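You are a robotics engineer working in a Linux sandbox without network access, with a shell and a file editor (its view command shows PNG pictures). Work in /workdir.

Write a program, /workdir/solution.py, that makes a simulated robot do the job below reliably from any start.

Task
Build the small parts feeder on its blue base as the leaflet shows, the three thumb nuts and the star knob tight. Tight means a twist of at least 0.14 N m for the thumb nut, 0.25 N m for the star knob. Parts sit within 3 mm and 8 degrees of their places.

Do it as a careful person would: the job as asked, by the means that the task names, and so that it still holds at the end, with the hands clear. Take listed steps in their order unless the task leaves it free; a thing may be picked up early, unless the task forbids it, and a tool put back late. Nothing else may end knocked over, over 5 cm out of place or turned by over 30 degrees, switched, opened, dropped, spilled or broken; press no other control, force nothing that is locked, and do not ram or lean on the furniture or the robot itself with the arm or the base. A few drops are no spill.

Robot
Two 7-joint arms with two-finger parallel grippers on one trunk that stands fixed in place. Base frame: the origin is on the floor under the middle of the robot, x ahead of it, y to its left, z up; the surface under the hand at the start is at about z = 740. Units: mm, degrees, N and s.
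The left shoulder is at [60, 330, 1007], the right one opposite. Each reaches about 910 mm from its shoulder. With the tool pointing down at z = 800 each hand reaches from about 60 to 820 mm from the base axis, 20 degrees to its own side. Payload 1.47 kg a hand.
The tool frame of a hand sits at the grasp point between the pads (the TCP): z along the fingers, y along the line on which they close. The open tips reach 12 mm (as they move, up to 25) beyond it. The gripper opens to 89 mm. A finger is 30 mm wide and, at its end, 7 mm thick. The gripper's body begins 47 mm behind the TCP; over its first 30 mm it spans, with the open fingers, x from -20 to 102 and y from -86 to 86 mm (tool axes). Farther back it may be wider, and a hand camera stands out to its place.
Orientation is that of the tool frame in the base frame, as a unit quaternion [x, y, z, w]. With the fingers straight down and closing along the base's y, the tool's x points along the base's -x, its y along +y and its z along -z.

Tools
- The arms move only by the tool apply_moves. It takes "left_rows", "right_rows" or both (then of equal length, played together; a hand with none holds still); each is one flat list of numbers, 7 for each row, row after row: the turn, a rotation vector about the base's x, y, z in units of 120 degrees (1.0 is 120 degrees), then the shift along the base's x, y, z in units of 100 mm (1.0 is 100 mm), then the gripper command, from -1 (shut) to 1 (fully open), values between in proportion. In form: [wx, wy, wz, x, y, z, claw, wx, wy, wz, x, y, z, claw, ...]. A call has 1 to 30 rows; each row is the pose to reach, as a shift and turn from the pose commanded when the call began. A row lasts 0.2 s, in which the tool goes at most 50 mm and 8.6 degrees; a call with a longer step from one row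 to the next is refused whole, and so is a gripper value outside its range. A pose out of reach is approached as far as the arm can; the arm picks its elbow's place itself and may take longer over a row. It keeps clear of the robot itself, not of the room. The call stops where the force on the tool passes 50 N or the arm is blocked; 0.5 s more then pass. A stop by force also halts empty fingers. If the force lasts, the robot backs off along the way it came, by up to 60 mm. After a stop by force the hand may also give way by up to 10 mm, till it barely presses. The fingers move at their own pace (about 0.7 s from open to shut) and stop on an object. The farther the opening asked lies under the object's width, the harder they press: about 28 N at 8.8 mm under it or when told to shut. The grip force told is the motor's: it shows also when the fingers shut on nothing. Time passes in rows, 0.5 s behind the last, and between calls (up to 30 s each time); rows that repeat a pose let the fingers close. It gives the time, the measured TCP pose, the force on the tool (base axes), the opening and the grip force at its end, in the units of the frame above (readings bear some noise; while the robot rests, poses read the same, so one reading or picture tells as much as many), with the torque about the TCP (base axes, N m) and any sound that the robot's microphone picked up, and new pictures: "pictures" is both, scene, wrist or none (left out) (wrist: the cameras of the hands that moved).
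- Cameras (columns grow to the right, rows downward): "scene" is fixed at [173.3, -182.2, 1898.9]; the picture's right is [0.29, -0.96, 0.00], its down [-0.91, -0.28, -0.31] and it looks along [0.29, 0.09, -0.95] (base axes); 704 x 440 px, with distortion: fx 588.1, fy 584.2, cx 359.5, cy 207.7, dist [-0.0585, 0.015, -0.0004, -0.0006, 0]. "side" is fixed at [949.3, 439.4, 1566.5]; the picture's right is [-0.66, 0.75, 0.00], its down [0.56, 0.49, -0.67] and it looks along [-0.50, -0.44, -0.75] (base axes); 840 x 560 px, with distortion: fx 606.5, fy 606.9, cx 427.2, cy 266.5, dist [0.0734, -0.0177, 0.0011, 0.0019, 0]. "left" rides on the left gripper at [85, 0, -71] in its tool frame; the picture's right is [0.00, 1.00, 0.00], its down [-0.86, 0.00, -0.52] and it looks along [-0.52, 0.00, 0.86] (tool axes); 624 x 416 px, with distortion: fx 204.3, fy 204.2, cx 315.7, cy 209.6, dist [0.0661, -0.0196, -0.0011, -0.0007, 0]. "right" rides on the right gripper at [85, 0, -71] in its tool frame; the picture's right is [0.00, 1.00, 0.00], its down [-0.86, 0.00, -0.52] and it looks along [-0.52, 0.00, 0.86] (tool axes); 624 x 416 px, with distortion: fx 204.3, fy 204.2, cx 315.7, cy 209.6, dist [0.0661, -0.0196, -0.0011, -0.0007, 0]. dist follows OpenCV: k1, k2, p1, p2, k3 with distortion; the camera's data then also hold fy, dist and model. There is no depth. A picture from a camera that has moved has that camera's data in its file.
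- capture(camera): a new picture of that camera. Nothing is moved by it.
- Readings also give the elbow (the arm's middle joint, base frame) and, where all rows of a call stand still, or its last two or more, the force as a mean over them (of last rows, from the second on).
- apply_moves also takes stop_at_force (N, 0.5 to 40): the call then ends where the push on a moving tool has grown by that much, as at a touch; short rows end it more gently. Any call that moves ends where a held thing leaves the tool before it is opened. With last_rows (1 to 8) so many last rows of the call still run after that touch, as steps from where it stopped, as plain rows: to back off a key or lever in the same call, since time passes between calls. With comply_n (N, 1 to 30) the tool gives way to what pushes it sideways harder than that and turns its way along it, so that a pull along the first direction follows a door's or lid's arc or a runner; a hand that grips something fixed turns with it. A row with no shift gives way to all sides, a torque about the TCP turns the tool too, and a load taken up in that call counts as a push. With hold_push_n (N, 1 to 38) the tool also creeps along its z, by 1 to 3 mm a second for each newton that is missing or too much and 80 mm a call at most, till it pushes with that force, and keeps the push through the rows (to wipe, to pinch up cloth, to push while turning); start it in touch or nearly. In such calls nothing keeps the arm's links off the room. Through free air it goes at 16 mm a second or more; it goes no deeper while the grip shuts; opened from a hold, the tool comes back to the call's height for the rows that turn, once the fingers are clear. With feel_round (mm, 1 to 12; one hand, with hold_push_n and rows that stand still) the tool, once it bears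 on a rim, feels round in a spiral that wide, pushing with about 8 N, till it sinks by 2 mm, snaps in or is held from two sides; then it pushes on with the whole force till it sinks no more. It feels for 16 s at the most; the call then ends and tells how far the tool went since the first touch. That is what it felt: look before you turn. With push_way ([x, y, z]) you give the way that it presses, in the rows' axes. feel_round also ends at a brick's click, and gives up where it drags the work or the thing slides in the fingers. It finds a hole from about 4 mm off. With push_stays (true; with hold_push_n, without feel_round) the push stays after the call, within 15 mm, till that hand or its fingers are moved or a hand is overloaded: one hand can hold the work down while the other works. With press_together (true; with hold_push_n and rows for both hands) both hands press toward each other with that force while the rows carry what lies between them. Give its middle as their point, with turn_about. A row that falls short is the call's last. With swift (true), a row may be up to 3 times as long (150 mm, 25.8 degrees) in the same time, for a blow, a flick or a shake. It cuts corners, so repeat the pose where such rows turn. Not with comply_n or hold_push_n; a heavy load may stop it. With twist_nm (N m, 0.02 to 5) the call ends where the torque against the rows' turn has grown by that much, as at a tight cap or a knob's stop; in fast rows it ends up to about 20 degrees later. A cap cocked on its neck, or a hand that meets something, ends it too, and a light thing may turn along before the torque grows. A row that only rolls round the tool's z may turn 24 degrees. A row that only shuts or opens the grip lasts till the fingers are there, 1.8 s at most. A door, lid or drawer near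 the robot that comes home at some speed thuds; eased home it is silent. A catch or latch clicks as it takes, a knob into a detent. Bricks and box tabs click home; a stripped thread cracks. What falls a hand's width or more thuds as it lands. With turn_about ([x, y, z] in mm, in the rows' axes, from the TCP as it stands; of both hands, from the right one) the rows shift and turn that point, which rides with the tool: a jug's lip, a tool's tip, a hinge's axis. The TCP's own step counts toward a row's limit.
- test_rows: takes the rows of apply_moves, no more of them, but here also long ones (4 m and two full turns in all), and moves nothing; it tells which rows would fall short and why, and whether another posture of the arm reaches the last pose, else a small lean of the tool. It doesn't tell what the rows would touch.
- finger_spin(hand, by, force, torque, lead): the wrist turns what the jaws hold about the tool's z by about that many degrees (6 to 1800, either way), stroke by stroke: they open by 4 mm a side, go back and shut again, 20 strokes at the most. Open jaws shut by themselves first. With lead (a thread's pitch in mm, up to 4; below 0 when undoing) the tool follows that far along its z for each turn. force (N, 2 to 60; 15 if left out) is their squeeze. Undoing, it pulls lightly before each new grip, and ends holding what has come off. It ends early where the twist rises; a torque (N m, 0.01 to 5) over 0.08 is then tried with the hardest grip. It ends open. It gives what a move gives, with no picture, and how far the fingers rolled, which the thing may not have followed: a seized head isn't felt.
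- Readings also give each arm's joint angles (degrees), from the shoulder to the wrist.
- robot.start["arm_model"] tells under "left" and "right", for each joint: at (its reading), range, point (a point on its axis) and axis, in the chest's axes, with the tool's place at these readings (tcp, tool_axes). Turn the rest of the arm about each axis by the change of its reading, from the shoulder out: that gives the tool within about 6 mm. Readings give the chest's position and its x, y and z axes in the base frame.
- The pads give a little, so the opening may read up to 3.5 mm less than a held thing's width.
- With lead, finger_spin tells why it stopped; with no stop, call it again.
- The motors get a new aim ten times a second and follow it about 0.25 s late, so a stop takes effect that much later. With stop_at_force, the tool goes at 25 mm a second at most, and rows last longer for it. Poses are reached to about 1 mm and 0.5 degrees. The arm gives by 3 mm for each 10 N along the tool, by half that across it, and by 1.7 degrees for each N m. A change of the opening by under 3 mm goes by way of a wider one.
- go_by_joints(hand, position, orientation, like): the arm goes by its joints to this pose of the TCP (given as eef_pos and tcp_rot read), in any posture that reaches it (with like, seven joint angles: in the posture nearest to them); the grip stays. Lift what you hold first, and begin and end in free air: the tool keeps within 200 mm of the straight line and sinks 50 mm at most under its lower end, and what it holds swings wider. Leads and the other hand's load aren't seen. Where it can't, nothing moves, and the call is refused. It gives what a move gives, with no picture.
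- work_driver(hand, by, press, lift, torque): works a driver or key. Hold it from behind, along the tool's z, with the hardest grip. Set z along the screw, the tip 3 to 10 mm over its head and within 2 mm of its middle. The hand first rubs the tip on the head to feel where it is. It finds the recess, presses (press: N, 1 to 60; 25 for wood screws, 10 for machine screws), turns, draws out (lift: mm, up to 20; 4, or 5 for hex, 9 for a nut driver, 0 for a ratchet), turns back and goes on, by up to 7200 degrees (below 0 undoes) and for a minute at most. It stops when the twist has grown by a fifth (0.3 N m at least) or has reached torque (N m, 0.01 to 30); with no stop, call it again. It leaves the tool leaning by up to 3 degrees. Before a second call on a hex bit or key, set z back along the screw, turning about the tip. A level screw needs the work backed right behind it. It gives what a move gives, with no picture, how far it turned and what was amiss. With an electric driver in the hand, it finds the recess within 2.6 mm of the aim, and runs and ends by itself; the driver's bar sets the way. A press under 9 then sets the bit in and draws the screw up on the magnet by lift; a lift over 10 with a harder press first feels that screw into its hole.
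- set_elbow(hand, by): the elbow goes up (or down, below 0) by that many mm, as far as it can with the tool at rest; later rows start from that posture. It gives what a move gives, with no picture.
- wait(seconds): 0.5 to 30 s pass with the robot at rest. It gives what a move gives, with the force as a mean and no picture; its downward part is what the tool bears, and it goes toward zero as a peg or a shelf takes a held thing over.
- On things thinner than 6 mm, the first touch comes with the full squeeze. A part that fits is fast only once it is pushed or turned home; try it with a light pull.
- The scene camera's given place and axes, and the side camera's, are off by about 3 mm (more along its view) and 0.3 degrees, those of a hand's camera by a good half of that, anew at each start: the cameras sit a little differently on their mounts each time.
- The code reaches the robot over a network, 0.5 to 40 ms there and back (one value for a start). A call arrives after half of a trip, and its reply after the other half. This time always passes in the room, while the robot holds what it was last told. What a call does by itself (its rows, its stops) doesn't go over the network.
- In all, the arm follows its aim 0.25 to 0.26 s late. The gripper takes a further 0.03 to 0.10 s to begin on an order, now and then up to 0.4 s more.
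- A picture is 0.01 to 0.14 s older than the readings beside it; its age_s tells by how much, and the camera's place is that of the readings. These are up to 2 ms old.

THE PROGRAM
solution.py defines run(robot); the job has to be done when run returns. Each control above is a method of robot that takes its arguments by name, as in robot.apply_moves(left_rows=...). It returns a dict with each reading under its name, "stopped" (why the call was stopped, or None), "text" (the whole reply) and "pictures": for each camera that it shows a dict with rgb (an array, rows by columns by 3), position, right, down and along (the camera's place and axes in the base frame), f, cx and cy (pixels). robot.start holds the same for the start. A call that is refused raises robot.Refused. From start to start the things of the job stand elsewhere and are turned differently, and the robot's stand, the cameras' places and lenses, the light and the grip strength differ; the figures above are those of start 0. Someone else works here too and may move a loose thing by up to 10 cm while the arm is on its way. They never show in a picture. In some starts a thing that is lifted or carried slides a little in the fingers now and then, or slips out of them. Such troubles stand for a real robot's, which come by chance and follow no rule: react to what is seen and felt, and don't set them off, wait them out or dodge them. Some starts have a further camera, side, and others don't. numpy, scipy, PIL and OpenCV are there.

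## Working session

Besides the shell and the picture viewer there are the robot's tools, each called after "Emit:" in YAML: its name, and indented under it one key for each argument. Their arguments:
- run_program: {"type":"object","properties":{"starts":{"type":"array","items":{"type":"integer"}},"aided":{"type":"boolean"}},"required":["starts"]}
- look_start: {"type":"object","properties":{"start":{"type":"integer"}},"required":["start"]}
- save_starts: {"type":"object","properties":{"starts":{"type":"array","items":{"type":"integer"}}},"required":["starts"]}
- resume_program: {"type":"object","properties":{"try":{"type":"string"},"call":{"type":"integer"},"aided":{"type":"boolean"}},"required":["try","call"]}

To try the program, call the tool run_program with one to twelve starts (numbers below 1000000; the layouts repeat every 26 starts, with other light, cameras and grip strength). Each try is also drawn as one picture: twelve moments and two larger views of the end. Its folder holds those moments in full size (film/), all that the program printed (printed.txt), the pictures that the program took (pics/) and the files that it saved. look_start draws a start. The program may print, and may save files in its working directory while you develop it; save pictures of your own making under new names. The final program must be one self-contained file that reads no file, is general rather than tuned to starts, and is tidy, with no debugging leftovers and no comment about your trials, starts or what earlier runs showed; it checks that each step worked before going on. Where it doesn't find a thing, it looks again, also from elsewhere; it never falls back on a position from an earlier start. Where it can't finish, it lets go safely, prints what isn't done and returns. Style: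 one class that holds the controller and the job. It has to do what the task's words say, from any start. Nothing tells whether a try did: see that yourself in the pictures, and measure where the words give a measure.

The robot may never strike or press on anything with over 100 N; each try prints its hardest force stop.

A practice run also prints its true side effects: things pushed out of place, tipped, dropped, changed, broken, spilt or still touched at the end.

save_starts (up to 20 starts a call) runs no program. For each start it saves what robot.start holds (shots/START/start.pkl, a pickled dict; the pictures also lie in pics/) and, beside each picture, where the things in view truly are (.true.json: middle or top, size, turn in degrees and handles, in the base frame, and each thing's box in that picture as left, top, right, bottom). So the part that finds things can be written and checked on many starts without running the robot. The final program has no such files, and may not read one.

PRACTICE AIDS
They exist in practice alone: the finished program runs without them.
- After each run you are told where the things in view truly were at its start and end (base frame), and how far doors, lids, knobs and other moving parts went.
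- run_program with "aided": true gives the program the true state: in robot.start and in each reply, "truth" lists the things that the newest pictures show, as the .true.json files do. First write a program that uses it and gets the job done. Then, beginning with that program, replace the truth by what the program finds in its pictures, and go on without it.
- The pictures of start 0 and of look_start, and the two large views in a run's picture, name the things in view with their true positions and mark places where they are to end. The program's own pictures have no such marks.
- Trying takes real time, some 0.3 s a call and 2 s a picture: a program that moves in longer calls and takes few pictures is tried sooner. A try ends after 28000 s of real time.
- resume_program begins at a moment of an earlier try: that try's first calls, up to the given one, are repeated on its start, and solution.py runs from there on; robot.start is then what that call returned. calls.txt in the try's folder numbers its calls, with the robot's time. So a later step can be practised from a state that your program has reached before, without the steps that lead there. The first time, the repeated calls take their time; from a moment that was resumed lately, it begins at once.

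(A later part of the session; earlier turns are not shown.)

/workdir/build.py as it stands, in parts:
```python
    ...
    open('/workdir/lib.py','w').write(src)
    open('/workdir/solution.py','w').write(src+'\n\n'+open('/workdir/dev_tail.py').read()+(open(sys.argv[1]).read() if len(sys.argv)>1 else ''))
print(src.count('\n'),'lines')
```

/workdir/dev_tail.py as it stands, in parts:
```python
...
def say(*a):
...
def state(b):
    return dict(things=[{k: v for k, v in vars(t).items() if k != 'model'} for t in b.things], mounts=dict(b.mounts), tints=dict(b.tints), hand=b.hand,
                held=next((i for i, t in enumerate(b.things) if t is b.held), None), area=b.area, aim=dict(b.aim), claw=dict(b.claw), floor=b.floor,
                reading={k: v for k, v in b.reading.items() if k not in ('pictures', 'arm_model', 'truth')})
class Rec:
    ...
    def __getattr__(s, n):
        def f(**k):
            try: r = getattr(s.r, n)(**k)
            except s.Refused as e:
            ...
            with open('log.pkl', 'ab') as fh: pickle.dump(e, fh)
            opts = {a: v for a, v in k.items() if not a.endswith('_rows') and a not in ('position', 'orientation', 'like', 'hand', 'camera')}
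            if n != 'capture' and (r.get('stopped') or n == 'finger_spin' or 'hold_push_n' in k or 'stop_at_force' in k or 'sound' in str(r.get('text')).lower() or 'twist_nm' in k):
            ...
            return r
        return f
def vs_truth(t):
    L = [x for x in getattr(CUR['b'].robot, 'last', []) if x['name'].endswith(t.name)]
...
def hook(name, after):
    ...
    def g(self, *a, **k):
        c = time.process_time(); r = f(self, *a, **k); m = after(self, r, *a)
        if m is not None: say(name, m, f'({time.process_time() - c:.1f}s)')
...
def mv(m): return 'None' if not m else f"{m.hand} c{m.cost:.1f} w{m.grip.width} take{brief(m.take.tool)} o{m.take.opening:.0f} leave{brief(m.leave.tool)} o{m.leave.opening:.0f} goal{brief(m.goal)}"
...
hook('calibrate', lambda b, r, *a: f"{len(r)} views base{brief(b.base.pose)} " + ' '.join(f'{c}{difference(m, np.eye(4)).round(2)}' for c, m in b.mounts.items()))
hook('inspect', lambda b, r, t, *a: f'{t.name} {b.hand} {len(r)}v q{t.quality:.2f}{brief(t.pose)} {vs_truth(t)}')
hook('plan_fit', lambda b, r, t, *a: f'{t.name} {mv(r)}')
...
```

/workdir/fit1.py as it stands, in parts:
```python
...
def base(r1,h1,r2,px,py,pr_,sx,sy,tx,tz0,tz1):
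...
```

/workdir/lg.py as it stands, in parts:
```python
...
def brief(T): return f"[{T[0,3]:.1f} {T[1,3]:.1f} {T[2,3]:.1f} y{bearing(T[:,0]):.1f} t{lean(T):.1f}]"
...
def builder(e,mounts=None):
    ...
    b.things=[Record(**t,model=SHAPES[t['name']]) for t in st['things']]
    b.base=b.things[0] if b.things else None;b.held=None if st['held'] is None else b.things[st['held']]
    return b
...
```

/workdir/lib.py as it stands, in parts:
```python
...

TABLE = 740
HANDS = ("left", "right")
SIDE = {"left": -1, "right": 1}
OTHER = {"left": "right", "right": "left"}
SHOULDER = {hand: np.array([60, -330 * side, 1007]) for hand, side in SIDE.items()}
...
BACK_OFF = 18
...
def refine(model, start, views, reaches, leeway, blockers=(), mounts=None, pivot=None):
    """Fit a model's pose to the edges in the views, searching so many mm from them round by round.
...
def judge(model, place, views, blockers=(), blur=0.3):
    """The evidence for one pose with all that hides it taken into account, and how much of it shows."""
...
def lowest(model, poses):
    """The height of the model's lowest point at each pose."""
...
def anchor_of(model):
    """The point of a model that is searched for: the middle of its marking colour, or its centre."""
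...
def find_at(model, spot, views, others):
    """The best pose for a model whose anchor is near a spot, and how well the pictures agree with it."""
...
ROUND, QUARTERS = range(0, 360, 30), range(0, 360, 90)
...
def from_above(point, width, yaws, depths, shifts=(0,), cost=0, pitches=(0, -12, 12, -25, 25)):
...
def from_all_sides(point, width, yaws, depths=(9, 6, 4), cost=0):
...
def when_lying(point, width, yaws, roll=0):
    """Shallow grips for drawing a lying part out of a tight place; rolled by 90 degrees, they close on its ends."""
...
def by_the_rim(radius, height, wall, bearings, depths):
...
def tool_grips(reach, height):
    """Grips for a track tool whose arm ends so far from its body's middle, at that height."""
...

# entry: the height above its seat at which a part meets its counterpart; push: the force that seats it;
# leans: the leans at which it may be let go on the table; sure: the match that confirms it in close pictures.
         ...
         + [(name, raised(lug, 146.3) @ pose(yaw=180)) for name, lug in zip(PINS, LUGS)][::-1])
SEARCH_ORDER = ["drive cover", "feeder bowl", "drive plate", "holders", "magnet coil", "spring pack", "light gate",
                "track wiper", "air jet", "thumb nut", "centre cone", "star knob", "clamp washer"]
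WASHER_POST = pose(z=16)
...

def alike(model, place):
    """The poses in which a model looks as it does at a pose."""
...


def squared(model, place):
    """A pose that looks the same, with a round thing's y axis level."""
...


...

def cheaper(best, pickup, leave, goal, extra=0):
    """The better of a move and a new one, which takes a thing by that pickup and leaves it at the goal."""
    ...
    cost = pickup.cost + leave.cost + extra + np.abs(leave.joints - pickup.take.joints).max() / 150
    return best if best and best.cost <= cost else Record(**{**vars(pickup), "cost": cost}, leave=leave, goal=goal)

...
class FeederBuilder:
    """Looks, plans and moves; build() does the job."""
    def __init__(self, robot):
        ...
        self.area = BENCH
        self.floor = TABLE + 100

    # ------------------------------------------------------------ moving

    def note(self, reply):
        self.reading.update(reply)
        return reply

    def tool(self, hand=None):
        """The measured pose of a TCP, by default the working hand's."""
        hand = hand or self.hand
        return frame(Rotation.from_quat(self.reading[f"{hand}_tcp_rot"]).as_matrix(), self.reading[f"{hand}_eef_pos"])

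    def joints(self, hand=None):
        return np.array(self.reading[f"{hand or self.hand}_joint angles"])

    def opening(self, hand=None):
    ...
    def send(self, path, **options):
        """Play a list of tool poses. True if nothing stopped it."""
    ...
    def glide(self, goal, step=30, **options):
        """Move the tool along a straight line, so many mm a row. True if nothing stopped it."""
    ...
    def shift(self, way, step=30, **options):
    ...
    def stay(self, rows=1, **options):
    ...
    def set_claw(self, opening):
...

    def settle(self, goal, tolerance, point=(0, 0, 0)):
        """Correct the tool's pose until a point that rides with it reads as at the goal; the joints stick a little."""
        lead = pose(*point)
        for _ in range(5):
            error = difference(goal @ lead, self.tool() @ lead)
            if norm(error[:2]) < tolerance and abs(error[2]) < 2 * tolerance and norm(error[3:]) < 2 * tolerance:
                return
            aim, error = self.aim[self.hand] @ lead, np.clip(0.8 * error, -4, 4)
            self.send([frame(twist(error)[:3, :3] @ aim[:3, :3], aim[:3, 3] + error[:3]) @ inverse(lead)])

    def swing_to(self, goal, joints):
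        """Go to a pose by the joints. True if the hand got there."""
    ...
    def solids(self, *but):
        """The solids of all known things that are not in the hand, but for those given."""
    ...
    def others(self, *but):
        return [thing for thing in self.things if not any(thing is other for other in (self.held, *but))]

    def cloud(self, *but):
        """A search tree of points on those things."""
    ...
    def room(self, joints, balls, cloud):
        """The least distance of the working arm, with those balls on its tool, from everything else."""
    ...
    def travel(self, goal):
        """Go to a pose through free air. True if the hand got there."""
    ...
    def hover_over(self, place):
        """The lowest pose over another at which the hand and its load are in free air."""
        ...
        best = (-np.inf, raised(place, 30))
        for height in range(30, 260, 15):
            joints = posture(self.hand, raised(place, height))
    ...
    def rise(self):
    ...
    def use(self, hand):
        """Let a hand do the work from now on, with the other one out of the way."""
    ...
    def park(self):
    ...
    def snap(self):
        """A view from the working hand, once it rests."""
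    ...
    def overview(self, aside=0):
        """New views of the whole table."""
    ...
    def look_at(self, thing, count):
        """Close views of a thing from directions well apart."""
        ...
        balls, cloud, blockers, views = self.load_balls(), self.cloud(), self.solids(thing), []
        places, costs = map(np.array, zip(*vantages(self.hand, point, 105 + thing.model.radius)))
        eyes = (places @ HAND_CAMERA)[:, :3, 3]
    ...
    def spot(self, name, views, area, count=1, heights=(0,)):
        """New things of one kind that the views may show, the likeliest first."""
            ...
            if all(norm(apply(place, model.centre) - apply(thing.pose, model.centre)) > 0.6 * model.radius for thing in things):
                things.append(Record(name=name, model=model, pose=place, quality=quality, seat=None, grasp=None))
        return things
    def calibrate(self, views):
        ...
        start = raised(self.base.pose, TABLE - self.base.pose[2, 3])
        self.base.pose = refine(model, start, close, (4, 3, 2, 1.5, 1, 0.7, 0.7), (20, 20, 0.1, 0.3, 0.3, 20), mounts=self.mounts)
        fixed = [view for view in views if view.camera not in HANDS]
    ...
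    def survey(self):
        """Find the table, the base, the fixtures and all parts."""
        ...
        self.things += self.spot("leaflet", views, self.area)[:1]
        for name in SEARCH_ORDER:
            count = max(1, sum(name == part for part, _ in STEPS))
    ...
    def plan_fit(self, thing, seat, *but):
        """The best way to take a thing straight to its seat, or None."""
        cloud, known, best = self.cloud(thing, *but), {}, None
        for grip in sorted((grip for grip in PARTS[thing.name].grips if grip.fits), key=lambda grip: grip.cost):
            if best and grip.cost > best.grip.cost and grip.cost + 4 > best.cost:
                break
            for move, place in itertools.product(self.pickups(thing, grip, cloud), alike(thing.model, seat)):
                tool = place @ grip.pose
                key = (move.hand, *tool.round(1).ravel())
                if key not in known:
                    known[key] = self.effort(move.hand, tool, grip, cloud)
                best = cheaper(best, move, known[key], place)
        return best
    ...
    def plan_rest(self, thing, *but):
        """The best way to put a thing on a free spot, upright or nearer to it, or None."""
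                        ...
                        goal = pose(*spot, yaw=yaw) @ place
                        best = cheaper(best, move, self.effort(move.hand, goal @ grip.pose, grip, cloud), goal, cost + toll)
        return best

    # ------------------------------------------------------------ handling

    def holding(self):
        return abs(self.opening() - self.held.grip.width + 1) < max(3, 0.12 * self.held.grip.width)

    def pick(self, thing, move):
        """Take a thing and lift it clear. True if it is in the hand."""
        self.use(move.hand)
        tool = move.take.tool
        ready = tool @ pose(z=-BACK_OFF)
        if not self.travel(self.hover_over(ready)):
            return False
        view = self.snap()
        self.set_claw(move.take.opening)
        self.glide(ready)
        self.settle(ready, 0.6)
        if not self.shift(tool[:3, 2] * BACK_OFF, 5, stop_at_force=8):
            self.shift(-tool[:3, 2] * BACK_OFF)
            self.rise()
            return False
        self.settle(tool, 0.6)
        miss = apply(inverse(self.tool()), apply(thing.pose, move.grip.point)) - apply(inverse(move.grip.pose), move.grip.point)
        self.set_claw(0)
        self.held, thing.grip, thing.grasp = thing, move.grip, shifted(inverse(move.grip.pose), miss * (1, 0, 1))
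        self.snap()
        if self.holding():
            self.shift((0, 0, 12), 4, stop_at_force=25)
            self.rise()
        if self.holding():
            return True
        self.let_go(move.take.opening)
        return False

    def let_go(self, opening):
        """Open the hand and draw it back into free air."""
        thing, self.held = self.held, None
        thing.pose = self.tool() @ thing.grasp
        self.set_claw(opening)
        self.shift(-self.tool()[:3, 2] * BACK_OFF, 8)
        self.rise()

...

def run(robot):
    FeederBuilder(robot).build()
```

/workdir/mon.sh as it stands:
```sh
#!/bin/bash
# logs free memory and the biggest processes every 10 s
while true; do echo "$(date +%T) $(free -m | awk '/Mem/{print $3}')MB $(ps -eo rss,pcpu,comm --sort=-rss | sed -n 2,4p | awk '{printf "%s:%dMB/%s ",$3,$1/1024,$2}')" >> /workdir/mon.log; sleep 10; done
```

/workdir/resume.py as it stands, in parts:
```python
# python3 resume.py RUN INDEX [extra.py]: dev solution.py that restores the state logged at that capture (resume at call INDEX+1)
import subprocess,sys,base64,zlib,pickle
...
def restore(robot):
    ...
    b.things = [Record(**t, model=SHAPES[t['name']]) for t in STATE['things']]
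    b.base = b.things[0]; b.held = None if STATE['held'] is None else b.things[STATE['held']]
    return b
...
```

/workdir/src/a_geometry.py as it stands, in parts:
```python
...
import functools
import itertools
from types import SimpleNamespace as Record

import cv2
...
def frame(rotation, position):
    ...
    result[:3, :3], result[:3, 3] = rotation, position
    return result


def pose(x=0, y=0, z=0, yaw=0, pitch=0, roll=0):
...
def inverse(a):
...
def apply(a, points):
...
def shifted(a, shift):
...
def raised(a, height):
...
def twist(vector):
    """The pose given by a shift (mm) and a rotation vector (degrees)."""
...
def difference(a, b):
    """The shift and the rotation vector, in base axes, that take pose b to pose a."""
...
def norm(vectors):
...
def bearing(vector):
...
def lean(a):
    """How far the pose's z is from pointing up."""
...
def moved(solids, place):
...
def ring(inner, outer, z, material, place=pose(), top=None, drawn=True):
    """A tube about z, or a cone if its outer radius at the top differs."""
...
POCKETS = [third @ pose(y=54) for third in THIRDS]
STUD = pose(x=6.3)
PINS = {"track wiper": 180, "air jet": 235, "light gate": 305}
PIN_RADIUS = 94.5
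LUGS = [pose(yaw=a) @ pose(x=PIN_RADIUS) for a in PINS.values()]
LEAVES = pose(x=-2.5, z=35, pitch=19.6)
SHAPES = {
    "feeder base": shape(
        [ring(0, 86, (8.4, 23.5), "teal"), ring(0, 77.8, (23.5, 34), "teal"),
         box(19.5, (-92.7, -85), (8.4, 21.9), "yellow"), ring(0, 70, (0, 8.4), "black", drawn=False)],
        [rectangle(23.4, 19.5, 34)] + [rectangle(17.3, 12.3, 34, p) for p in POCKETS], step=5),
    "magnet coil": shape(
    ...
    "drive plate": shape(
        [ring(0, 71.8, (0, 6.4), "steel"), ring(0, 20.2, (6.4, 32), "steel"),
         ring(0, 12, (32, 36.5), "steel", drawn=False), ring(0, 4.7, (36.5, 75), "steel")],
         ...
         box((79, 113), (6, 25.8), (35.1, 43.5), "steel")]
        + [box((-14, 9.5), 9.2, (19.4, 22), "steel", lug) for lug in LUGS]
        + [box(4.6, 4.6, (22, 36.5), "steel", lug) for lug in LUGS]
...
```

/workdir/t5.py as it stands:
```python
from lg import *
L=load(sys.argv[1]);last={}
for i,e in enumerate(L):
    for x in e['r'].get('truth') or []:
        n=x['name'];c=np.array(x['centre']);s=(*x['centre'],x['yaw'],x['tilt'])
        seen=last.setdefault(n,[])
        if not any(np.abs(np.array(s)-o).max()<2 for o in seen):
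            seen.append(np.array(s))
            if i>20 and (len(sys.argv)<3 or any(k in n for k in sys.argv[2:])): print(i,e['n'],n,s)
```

```bash
cd /workdir
cp -r src src_old2; python3 - <<'EOF'
import re
def sub(f,a,b):
    s=open(f).read(); assert a in s,(f,a); open(f,'w').write(s.replace(a,b))
A='src/a_geometry.py';B='src/b_arm.py';E='src/e_job.py';M='src/m_motion.py';N='src/n_look.py';O='src/o_plan.py'
sub(A,"import itertools\n","import itertools\nimport re\n")
sub(A,'ring(0, 20.2, (6.4, 32), "steel")','ring(0, 20.6, (6.4, 32), "steel")')
sub(B,"TABLE = 740\n","TABLE = 740\nFLOOR = TABLE + 92\n")
s=open(E).read()
i=s.index("# entry: the height");j=s.index("SEARCH_ORDER")
s=s[:i]+'''def part(grips, entry, sure, short=0, push=0, leans=(0,), **thread):
    """How a part is handled. Entry is the height above its seat at which it meets its counterpart, and
    short the height at which a thread or the fingers stop it. Sure is the match that confirms it in close
    pictures, push the force that seats it, and leans are those at which it may be let go on the table."""
    return Record(grips=grips, entry=entry, sure=sure, short=short, push=push, leans=leans, thread=thread)


PARTS = {
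    "magnet coil": part(
        from_above((0, 0, 60), 20, (0, 180), (5.5, 2)) + from_above((0, 0, 60), 26.6, (90, 270), (5.5, 2), cost=1)
        + from_all_sides((0, 0, 32), 27, (0, 180)) + from_all_sides((0, 0, 32), 34.4, (90, 270)),
        entry=10, sure=0.5, push=10),
    "spring pack": part(
        from_above((6.3, 0, 63), 22, (0, 180), (9, 5), (0, -6, 6)) + from_above((6.3, 0, 63), 19.7, (90, 270), (6,), cost=1)
        + from_all_sides((6.3, 0, 63), 22, (0, 180)) + from_all_sides((6.3, 0, 63), 19.7, (90, 270))
        + when_lying((0, 0, 8), 33, (90, 270)) + when_lying((6.3, 0, 63), 19.7, (90, 270)),
        entry=10, sure=0.25, push=10),
    "drive plate": part(
        from_above((0, 0, 22), 41.5, ROUND, (9, 7)) + from_all_sides((0, 0, 22), 41.5, ROUND, (6,)),
        entry=18.7, sure=0.7, push=10),
    "thumb nut": part(
        from_above((0, 0, 9), 19, ROUND, (3, 1.5), pitches=(0,)) + from_all_sides((0, 0, 9), 19, ROUND, (6, 4))
        + when_lying((0, 0, 7.4), 14.7, (0, 180), 90) + when_lying((0, 0, 9), 19, QUARTERS),
        entry=12.3, sure=0.5, short=7, leans=(0, 15, 90, 105), lead=1.0, tight=0.14),
    "drive cover": part(by_the_rim(80.7, 79, 3.5, ROUND, (8,)), entry=10, sure=0.7, short=7),
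    "feeder bowl": part(by_the_rim(80, 29, 4, (*range(60, 160, 20), 207, 270, 335), (15, 7)), entry=4.5, sure=0.5),
    "centre cone": part(
        from_above((0, 0, 5), 54, ROUND, (3, 0)) + from_all_sides((0, 0, 5), 54, ROUND, (6, 3)),
        entry=39, sure=0.9, push=6, leans=(0, 15, 90, 105)),
    "clamp washer": part(from_above((0, 0, 1.5), 27.8, ROUND, (4.5, 1)), entry=21, sure=0.4, short=4),
    "star knob": part(
        from_above((0, 0, 23), 37.8, range(0, 360, 60), (8,), pitches=(0,)) + from_all_sides((0, 0, 23), 37.8, range(0, 360, 60)),
        entry=18, sure=0.35, short=11, leans=(0, 90, 105), lead=1.5, tight=0.25),
    "light gate": part(tool_grips(34.2, 25), entry=14.5, sure=0.6, push=15),
    "air jet": part(tool_grips(25.5, 26), entry=14.5, sure=0.6, push=15),
    "track wiper": part(tool_grips(27, 22), entry=14.5, sure=0.6, push=15),
}
# The leaflet's steps: each part, the thing that carries it, and its seat in that thing's frame.
STEPS = [Record(name=name, carrier=carrier, seat=seat) for name, carrier, seats in (
    ("magnet coil", "feeder base", [pose(z=24)]),
    ("spring pack", "feeder base", [raised(pocket, 24) for pocket in POCKETS]),
    ("drive plate", "feeder base", [pose(z=94.3)]),
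    ("thumb nut", "drive plate", [raised(pocket @ STUD, 6.4) for pocket in POCKETS]),
    ("drive cover", "feeder base", [pose(z=24)]),
    ("feeder bowl", "drive plate", [pose(z=32)]),
    ("centre cone", "feeder bowl", [pose(z=3.7)]),
    ("clamp washer", "feeder bowl", [pose(z=21.7)]),
    ("star knob", "feeder bowl", [pose(z=24.7)]),
    *((name, "feeder bowl", [raised(LUGS[name], 22) @ pose(yaw=180)]) for name in LUGS)) for seat in seats]
'''+s[j:]
s=s.replace("        self.floor = TABLE + 100\n","")
s=s.replace('''def alike(model, place):''','''def new_thing(name, place, quality):
    """A thing in the room. Its pose is stale while it is lost; its step is set once it is built in."""
    return Record(name=name, model=SHAPES[name], pose=place, quality=quality, lost=False, step=None, grip=None, grasp=None)


def alike(model, place):''')
s=s.replace('''def squared(model, place):''','''def nearest_alike(model, place, other):
    """Of all poses in which a model looks as it does at a pose, the one nearest to another."""
    yaw = bearing(place[:3, :2].T @ other[:3, 0])
    return place @ pose(yaw=round(yaw / model.period) * model.period if model.period else yaw)


def grounded(model, place):
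    """A pose set down on the table or a holder, if it is within a picture's error of that."""
    gaps = TABLE + np.array([0, 8, 16]) - lowest(model, place)
    return raised(place, gaps[np.abs(gaps) < 2.5].sum())


def squared(model, place):''')
open(E,'w').write(s)
sub(A,'''PINS = {"track wiper": 180, "air jet": 235, "light gate": 305}
PIN_RADIUS = 94.5
LUGS = [pose(yaw=a) @ pose(x=PIN_RADIUS) for a in PINS.values()]''','''LUGS = {name: pose(yaw=a) @ pose(x=94.5) for name, a in (("light gate", 305), ("air jet", 235), ("track wiper", 180))}''')
sub(A,"for lug in LUGS]","for lug in LUGS.values()]")
sub(M,'''    def note(self, reply):
        self.reading.update(reply)
        return reply
''','''    def note(self, reply):
        """Take in a reply's readings. A thing that has left the hand interrupts the work."""
        self.reading.update(reply)
        if self.held and ("left the tool" in str(reply["stopped"]) or not self.holding(self.held.grip)):
            thing, self.held, self.aim[self.hand] = self.held, None, self.tool()
            self.lose(thing, self.tool() @ thing.grasp)
            raise InterruptedError(f"the {thing.name} slipped out")
        return reply

    def holding(self, grip):
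        return max(grip.width - 4, 1.2) < self.opening() < grip.width + 5
''')
sub(M,'''    def settle(self, goal, tolerance, point=(0, 0, 0)):
        """Correct the tool's pose until a point that rides with it reads as at the goal; the joints stick a little."""
        lead = pose(*point)
        for _ in range(5):
            error = difference(goal @ lead, self.tool() @ lead)
            if norm(error[:2]) < tolerance and abs(error[2]) < 2 * tolerance and norm(error[3:]) < 2 * tolerance:
                return
            aim, error = self.aim[self.hand] @ lead, np.clip(0.8 * error, -4, 4)
            self.send([frame(twist(error)[:3, :3] @ aim[:3, :3], aim[:3, 3] + error[:3]) @ inverse(lead)])
''','''    def settle(self, goal, tolerance):
        """Correct the tool's place until it reads as at the goal; the joints stick a little."""
        for _ in range(3):
            error = goal[:3, 3] - self.tool()[:3, 3]
            if norm(error) > tolerance:
                self.shift(np.clip(0.7 * error, -3, 3))
''')
sub(M,"for thing in self.things if not any(thing is other for other in (self.held, *but))]","for thing in self.things if not thing.lost and not any(thing is other for other in (self.held, *but))]")
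sub(M,"self.floor","FLOOR")
sub(M,"for height in range(30, 260, 15):","for height in range(30, 260, 12):")
s=open(N).read()
s=s.replace("things.append(Record(name=name, model=model, pose=place, quality=quality, seat=None, grasp=None))","things.append(new_thing(name, grounded(model, place), quality))")
i=s.index("        for name in SEARCH_ORDER:")
s=s[:i]+'''        doubtful = []
        for name in SEARCH_ORDER:
            count, area, heights = max(1, sum(step.name == name for step in STEPS)), self.area, (0,)
            if name == "clamp washer":
                area, heights = (self.named("holders")[0].pose @ WASHER_POST)[:2, 3] + [(-8, -8), (8, 8)], (16,)
            found = self.spot(name, views, area, count, heights)
            found += [new_thing(name, self.base.pose, 0) for _ in range(count + 1)]
            self.things += found[:count]
            doubtful += [thing for thing in found[:count] if name in PARTS
                         and thing.quality < max(PARTS[name].sure, found[count].quality + 0.25)]
        for thing in doubtful:
            thing.lost = True

    def named(self, name):
        return [thing for thing in self.things if thing.name == name]

    def match(self, thing, views, *more):
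        """How well views agree with a thing's pose, and how much of it they show past the other things and more solids."""
        total, shown = judge(thing.model, thing.pose, views, self.solids(thing) + list(more), 0.8)
        return total / (shown + 0.1), shown

    def audit(self, views):
        """Mark the loose parts as lost that the views show to be gone from their places."""
        for thing in self.others():
            if thing.name in PARTS and thing.step is None:
                quality, shown = self.match(thing, views)
                thing.lost = shown > 0.6 and quality < 0.1

    def lose(self, thing, place):
        """Note that a thing has fallen from a pose."""
        points = self.cloud(thing).data
        below = points[norm(points[:, :2] - place[:2, 3]) < 10, 2]
        thing.pose, thing.lost = raised(place, below.max(initial=TABLE) - lowest(thing.model, place)), True

    def inspect(self, thing):
        """Look closely at a thing and correct its pose, or mark it as lost. Gives the views."""
        model, views = thing.model, self.look_at(thing, 2 + (thing.lost or lean(thing.pose) > 9 or thing.name == "thumb nut"))
        place, thing.quality = find_at(model, apply(thing.pose, anchor_of(model)), views, self.solids(thing))
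        thing.lost = thing.quality < PARTS[thing.name].sure
        if not thing.lost:
            thing.pose = squared(model, grounded(model, place))
        return views

    def locate(self, thing):
        """Make sure of a loose thing's pose; where it is gone, search near by and then everywhere."""
        last, views = thing.pose, self.inspect(thing)
        self.audit(views)
        for aside in (None, 0, 60, -40):
            if not thing.lost:
                return
            area = np.clip(last[:2, 3] + [(-160, -160), (160, 160)], *self.area) if aside is None else self.area
            views = views if aside is None else self.overview(aside)
            for guess in self.spot(thing.name, views, area, 1, self.levels(area)):
                if thing.lost and guess.quality > PARTS[thing.name].sure / 3:
                    thing.pose = guess.pose
                    self.use(self.nearest_hand(thing.pose))
                    self.inspect(thing)
        if thing.lost:
            raise RuntimeError(f"the {thing.name} is not to be found")

    def levels(self, area):
        """The heights above the table at which a loose thing may rest in an area."""
        tops = {"feeder base": 34, "drive plate": 6.4, "feeder bowl": 3.7}
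        return [0] + [thing.pose[2, 3] + tops[thing.name] - TABLE for thing in self.feeder()
                      if thing.name in tops and norm(np.clip(thing.pose[:2, 3], *area) - thing.pose[:2, 3]) < 80]

    def feeder(self):
        return [self.base] + [thing for thing in self.things if thing.step]

    def track(self, carrier, views, *more):
        """Correct the place of the whole feeder by views of one of its large parts."""
        place = refine(carrier.model, carrier.pose, views, (2.5, 1.5, 1, 0.7), (0.7, 0.7, 0.02, 0.02, 0.02, 0.5),
                       self.solids(carrier) + list(more))
        change = place @ inverse(carrier.pose)
        for thing in self.feeder():
            thing.pose = change @ thing.pose

    def nearest_hand(self, place):
        return min(HANDS, key=lambda hand: norm(place[:3, 3] - SHOULDER[hand]) - 60 * (hand == self.hand))
'''
s=s.replace("(20, 20, 0.1, 0.3, 0.3, 20)","(20, 20, 0.1, 0.2, 0.2, 20)")
s=s.replace("point, 105 + thing.model.radius)","point, max(105 + thing.model.radius, FLOOR + 105 - point[2]))")
open(N,'w').write(s)
sub(O,"                tool = place @ grip.pose\n                key","                tool = raised(place, short) @ grip.pose\n                key")
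sub(O,"        cloud, known, best = self.cloud(thing, *but), {}, None\n","        cloud, known, best = self.cloud(thing, *but), {}, None\n        short = 0 if PARTS[thing.name].thread else PARTS[thing.name].short\n")
open('src/p_work.py','w').write('''
    # ------------------------------------------------------------ handling

    def pick(self, thing, move):
        """Take a thing and lift it clear. True if it is in the hand."""
        self.use(move.hand)
        tool = move.take.tool
        ready = tool @ pose(z=-BACK_OFF)
        if not self.travel(self.hover_over(ready)):
            return False
        quality, shown = self.match(thing, [self.snap()])
        if shown > 0.3 and quality < 0.15:
            return False
        self.claw[self.hand] = move.take.opening
        self.glide(raised(ready, 10))
        arrived = self.glide(ready, 5, stop_at_force=8)
        if arrived:
            self.settle(ready, 1.2)
            arrived = self.shift(tool[:3, 2] * BACK_OFF, 5, stop_at_force=8)
        if arrived:
            self.settle(tool, 0.8)
            slide = apply(inverse(self.tool()), apply(thing.pose, move.grip.point)) - apply(inverse(move.grip.pose), move.grip.point)
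            self.set_claw(0)
        if not (arrived and self.holding(move.grip)):
            self.withdraw(move.take.opening)
            return False
        self.held, thing.grip, thing.grasp = thing, move.grip, shifted(inverse(move.grip.pose), slide * (1, 0, 1))
        self.shift((0, 0, 12), 4, stop_at_force=25)
        self.rise()
        return True

    def withdraw(self, opening):
        """Open the hand and draw it back into free air."""
        if self.held:
            self.held.pose, self.held = self.tool() @ self.held.grasp, None
        self.set_claw(opening)
        self.shift(-self.tool()[:3, 2] * BACK_OFF, 8)
        self.rise()

    def carry_over(self, goal, height):
        """Bring the held thing to a height above a pose, and measure how it lies in the hand."""
        tool = raised(goal @ inverse(self.held.grasp), height)
        if not self.travel(self.hover_over(raised(tool, -15))):
            raise RuntimeError(f"there is no free way for the {self.held.name}")
        self.glide(raised(tool, 12))
        self.glide(tool, 5, stop_at_force=4)
        return self.sight()

    def sight(self):
        """Correct the held thing's pose in the hand by a new view. Gives the view."""
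        thing, view = self.held, self.snap()
        pivot, sag = frame(thing.grip.pose[:3, :3], thing.grip.point), 3 if thing.grip.width < 5 else 0.3
        place = refine(thing.model, self.tool() @ thing.grasp, [view], (4, 3, 2, 1.5, 1, 0.7),
                       (1.5, 0.3, 0.3, sag, 1, 0.3), view.covers[:8], pivot=pivot)
        thing.grasp = inverse(self.tool()) @ place
        return view

    def set_down(self, move):
        self.carry_over(move.goal, 8)
        tool = move.goal @ inverse(self.held.grasp)
        self.swing_to(raised(tool, 8), self.joints())
        self.shift((0, 0, -8.5), 2, stop_at_force=4)
        self.withdraw(move.leave.opening)

    def rub(self, radius):
        """Slide the held part about under a light push, out along a spiral and back, so that it drops into its seat."""
        share = np.arange(1, 31) / 30
        size, angle = radius * np.minimum(1.3 * np.sin(np.pi * share), 1), 7 * np.pi * share
        start = self.aim[self.hand] @ self.held.grasp
        path = [start @ pose(r * np.cos(a), r * np.sin(a), yaw=r / 2 * np.sin(1.6 * a)) for r, a in zip(size, angle)]
        self.send([place @ inverse(self.held.grasp) for place in path], hold_push_n=4, push_way=[0, 0, -1])

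    def insert(self, goal, carrier):
        """Bring the held part down into its seat. True if it went in."""
        thing, part = self.held, PARTS[self.held.name]
        seat, clear = inverse(carrier.pose) @ goal, part.entry + 3
        view = self.carry_over(goal, clear + 2)

        def gap():
            return (self.tool() @ thing.grasp)[2, 3] - goal[2, 3] - part.short

        for radius in (1.3, 1.8, 2.3, 3, 1.8, 4):
            self.track(carrier, [view], *moved(thing.model.solids, self.tool() @ thing.grasp))
            self.swing_to(raised(carrier.pose @ seat @ inverse(thing.grasp), clear), self.joints())
            self.shift((0, 0, part.short - clear - 1.5), 2, stop_at_force=3)
            for _ in range(3):
                before = gap()
                if before > 1.5:
                    self.rub(radius)
                if gap() > before - 1:
                    break
            if gap() < 1.5:
                break
            self.shift((0, 0, clear + 3 - gap() - part.short), 4)
            view = self.sight()
        else:
            return False
        if part.push:
            self.stay(4, hold_push_n=part.push, push_way=[0, 0, -1])
            self.shift((0, 0, 0.3 * part.push))
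        return True

    def tighten(self, lead, tight):
        """Run the nut or knob between the fingers down its thread. True once it bears the twist."""
        self.held.pose, self.held = self.tool() @ self.held.grasp, None
        for _ in range(7):
            why = self.note(self.robot.finger_spin(hand=self.hand, by=1800, force=15, torque=1.45 * tight, lead=lead))["stopped"] or ""
            self.aim[self.hand] = self.tool()
            slip = re.search(r"about ([0-9.]+) N m", why)
            if "rose to the torque" in why or slip and float(slip[1]) > 1.1 * tight:
                return True
        return False

    def seated(self, thing, step):
        """Whether a thing's pose is that of a step's seat; if so it is noted as built in."""
        seat = nearest_alike(thing.model, self.named(step.carrier)[0].pose @ step.seat, thing.pose)
        off = difference(thing.pose, seat)
        if norm(off[:2]) < 2.2 and abs(off[2]) < 2 and norm(off[3:5]) < 1 + 60 / thing.model.radius and abs(off[5]) < 6:
            thing.pose, thing.step = shifted(seat @ pose(yaw=off[5]), (*off[:2], 0)), step
        return thing.step is not None

    def verify(self, thing, step, goal):
        """Look whether a part that was let go sits in its seat."""
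        thing.pose = goal
        views = self.look_at(thing, 2)
        self.track(self.named(step.carrier)[0], views)
        thing.pose = refine(thing.model, goal, views, (4, 3, 2, 1.5, 1, 0.7),
                            (3, 3, 3, 3, 3, 5 if thing.model.period else 0.01), self.solids(thing))
        thing.quality = self.match(thing, views)[0]
        if thing.quality < 0.5 * PARTS[thing.name].sure or not self.seated(thing, step):
            self.locate(thing)
            self.seated(thing, step)

    # ------------------------------------------------------------ the job

    def loose(self):
        return [thing for thing in self.things if thing.name in PARTS and thing.step is None]

    def on_feeder(self, thing):
        return norm(apply(inverse(self.base.pose), apply(thing.pose, thing.model.cloud))[:, :2]).min() < 84

    def choose(self, step):
        """The next thing to handle for a step, and the move for it: the part itself, or what is in its way."""
        goal = self.named(step.carrier)[0].pose @ step.seat
        candidates = sorted((thing for thing in self.loose() if thing.name == step.name),
                            key=lambda thing: (not self.on_feeder(thing), lean(thing.pose) > 9, norm(thing.pose[:3, 3] - goal[:3, 3])))
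        intruders = [thing for thing in self.loose() if self.on_feeder(thing) and thing is not candidates[0]]
        for thing in intruders + candidates:
            move = self.plan(thing, None if any(thing is other for other in intruders) else goal)
            if move:
                return thing, move
        for thing in intruders + candidates:
            for other in sorted(self.loose(), key=lambda other: norm(other.pose[:3, 3] - thing.pose[:3, 3]))[1:4]:
                move = self.plan(thing, goal, other) and self.plan(other, None)
                if move:
                    return other, move
        raise RuntimeError(f"the {step.name} cannot be gripped where it lies")

    def plan(self, thing, goal, *but):
        """A move that takes a thing to its seat if there is one; else to a better place on the table, or None."""
        return goal is not None and self.plan_fit(thing, goal, *but) or self.plan_rest(thing, *but)

    def advance(self, step):
        """Make one move toward a step of the leaflet."""
        while lost := [thing for thing in self.loose() if thing.lost]:
            self.use(self.nearest_hand(lost[0].pose))
            self.locate(lost[0])
        thing, move = self.choose(step)
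        carrier, part = self.named(step.carrier)[0], PARTS[thing.name]
        self.use(move.hand)
        self.locate(thing)
        if any(other.lost for other in self.loose()):
            return
        move = self.plan(thing, carrier.pose @ step.seat if move.fits or thing.name == step.name and not self.on_feeder(thing) else None)
        origin = thing.pose
        if not move or not self.pick(thing, move):
            return
        if not move.fits:
            self.set_down(move)
        elif not self.insert(move.goal, carrier):
            self.rise()
            self.set_down(Record(goal=origin, leave=move.take))
        else:
            tight = not part.thread or self.tighten(**part.thread)
            self.withdraw(move.leave.opening)
            self.verify(thing, step, move.goal)
            if thing.step and not tight:
                raise RuntimeError(f"the {thing.name} does not come tight")

    def open_steps(self):
        return [step for step in STEPS if not any(thing.step is step for thing in self.things)]

    def build(self):
        try:
            self.survey()
            for step in self.open_steps():
                for _ in range(12):
                    try:
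                        self.advance(step)
                    except InterruptedError:
                        self.withdraw(self.opening() + 14)
                    if self.open_steps()[:1] != [step]:
                        break
                else:
                    raise RuntimeError(f"the {step.name} would not go in")
        except (RuntimeError, self.robot.Refused) as trouble:
            print(f"Stopped: {trouble}. Not done: {', '.join(step.name for step in self.open_steps())}.")
        self.park()


def run(robot):
    FeederBuilder(robot).build()
''')
sub('src/p_work.py',"if self.open_steps()[:1] != [step]:","if any(thing.step is step for thing in self.things):")
sub(E,"def cheaper(best, pickup, leave, goal, extra=0):","def cheaper(best, pickup, leave, goal, fits, extra=0):")
sub(E,"leave=leave, goal=goal)","leave=leave, goal=goal, fits=fits)")
sub(O,"known[key], place)","known[key], place, True)")
sub(O,"goal, cost + toll)","goal, False, cost + toll)")
# recorder
s=open('dev_tail.py').read()
s=s.replace("{k: v for k, v in vars(t).items() if k != 'model'}","{k: (next((i for i, x in enumerate(STEPS) if x is v), None) if k == 'step' else v) for k, v in vars(t).items() if k != 'model'}").replace(" floor=b.floor,","")
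i=s.index("            opts = {");j=s.index("            return r\n        return f")
s=s[:i]+'''            opts = ' '.join(f'{a}={v}' for a, v in k.items() if a in ('stop_at_force', 'hold_push_n', 'comply_n', 'twist_nm'))
            if n != 'capture':
                b = CUR['b']; h = b.hand; s.now = r.get('truth') or []
                sound = [l for l in r['text'].split('\\n') if 'sound' in l or 'heard' in l or 'rolled' in l or 'stops so far' in l]
                if r.get('stopped') or n == 'finger_spin' or 'hold_push_n' in k or 'thud' in r['text'] or 'click' in r['text'] or 'crack' in r['text']:
                    why = re.sub(r'; the commanded.*|in row|the force on the tool|\\(.*? hand\\)| as was asked', '', str(r.get('stopped') or ''))
                    say('  ', n[:6], opts, r[h + '_eef_pos'], 'F', r[h + '_wrist_force'], 'o', r[h + '_opening'], why, ' '.join(sound), inhand(b, r))
'''+s[j:]
s=s.replace("def vs_truth(t):",'''def inhand(b, r):
    t = b.held; L = [x for x in r.get('truth') or [] if t and x['name'].endswith(t.name)]
    if not L: return ''
    h = b.hand; P = frame(Rotation.from_quat(r[h + '_tcp_rot']).as_matrix(), r[h + '_eef_pos']) @ t.grasp
    c = apply(P, t.model.centre); x = min(L, key=lambda x: norm(c - x['centre']))
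    return f"held d{(c - x['centre']).round(1)} t{lean(P):.0f}/{x['tilt']}"
def vs_truth(t):''')
s=s.replace("        c = time.process_time(); r = f(self, *a, **k); m = after(self, r, *a)","        c = time.process_time(); CUR['grasp'] = self.held and self.held.grasp; r = f(self, *a, **k); m = after(self, r, *a)")
i=s.index("hook('inspect'");j=s.index("def run(robot)")
s=s[:i]+'''hook('inspect', lambda b, r, t, *a: f'{t.name} {b.hand} {len(r)}v q{t.quality:.2f}{"LOST" * int(t.lost)}{brief(t.pose)} {vs_truth(t)}')
hook('audit', lambda b, r, *a: ' '.join(t.name for t in b.things if t.lost) or None)
hook('plan', lambda b, r, t, *a: f'{t.name} {"FIT" if r and r.fits else "REST"} {mv(r)}')
hook('pick', lambda b, r, t, *a: f"{t.name} {r} o{b.opening():.1f} g{b.reading[b.hand + '_grip_force']} F{b.reading[b.hand + '_wrist_force']} {inhand(b, b.reading)}")
hook('sight', lambda b, r, *a: f"{difference(b.held.grasp @ pose(*b.held.grip.point), CUR['grasp'] @ pose(*b.held.grip.point)).round(1)} o{b.opening():.1f} {inhand(b, b.reading)}")
hook('travel', lambda b, r, g: None if r else 'FAILED ' + brief(g))
hook('insert', lambda b, r, g, c: f"{r} at{difference(b.tool() @ b.held.grasp, g).round(1)} {inhand(b, b.reading)}")
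hook('lose', lambda b, r, t, *a: t.name + brief(t.pose))
hook('set_down', lambda b, r, *a: '')
hook('seated', lambda b, r, t, st: f"{t.name} {r} q{t.quality:.2f} off{CUR['off'].round(1)} {vs_truth(t)}" + ' ====' * r)
_seated = FeederBuilder.seated
def seated(b, t, st):
    CUR['off'] = difference(t.pose, nearest_alike(t.model, b.named(st.carrier)[0].pose @ st.seat, t.pose)); return _seated(b, t, st)
FeederBuilder.seated = seated
'''+s[j:]
open('dev_tail.py','w').write(s)
sub('lg.py',"    b.base=b.things[0] if","    for t in b.things:\n        if getattr(t,'step',None) is not None: t.step=STEPS[t.step]\n    b.base=b.things[0] if")
sub('resume.py',"    b.base = b.things[0];","    for t in b.things: t.step = None if t.step is None else STEPS[t.step]\n    b.base = b.things[0];")
EOF
python3 build.py; python3 -m pyflakes lib.py 2>/dev/null | head; grep -n "PINS\|\.seat\b\|self.floor" src/*.py
```

```text
1770 lines
src/p_work.py:116:        seat = nearest_alike(thing.model, self.named(step.carrier)[0].pose @ step.seat, thing.pose)
src/p_work.py:144:        goal = self.named(step.carrier)[0].pose @ step.seat
src/p_work.py:174:        move = self.plan(thing, carrier.pose @ step.seat if move.fits or thing.name == step.name and not self.on_feeder(thing) else None)
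```

```bash
cd /workdir; ls; wc -l src/*.py; ps aux | grep -E "mon.sh|python" | head
```

```text
ba0.py
boot.py
boot0.pkl
boot1.pkl
build.py
caltest.py
collect_main.py
dbg1.py
dev_tail.py
ds.py
ev.py
fit0.py
fit1.py
fit2.pkl
fit2.py
fit3.py
fit4.pkl
fit4.py
fit5.pkl
fit5.py
fit6.py
geo.py
leaf.py
learn.py
lg.py
lib.py
lib0.py
mon.log
mon.sh
mont.py
ortho.py
pics
plantest.py
resume.py
runs
shots
show1.py
solution.py
src
src_old1
src_old2
start0
t1.py
t2.py
t3.py
t4.py
t5.py
tr.py
v
vdev.py
x1.py
  355 src/a_geometry.py
  135 src/b_arm.py
  165 src/c_camera.py
  281 src/d_search.py
  167 src/e_job.py
  172 src/m_motion.py
  192 src/n_look.py
   91 src/o_plan.py
  212 src/p_work.py
 1770 total
agent     1134  0.0  0.1   5392  4168 ?        S    22:44   0:00 /bin/bash ./mon.sh
agent     4993  0.0  0.0   4324  2636 ?        S    23:46   0:00 grep -E mon.sh|python
```

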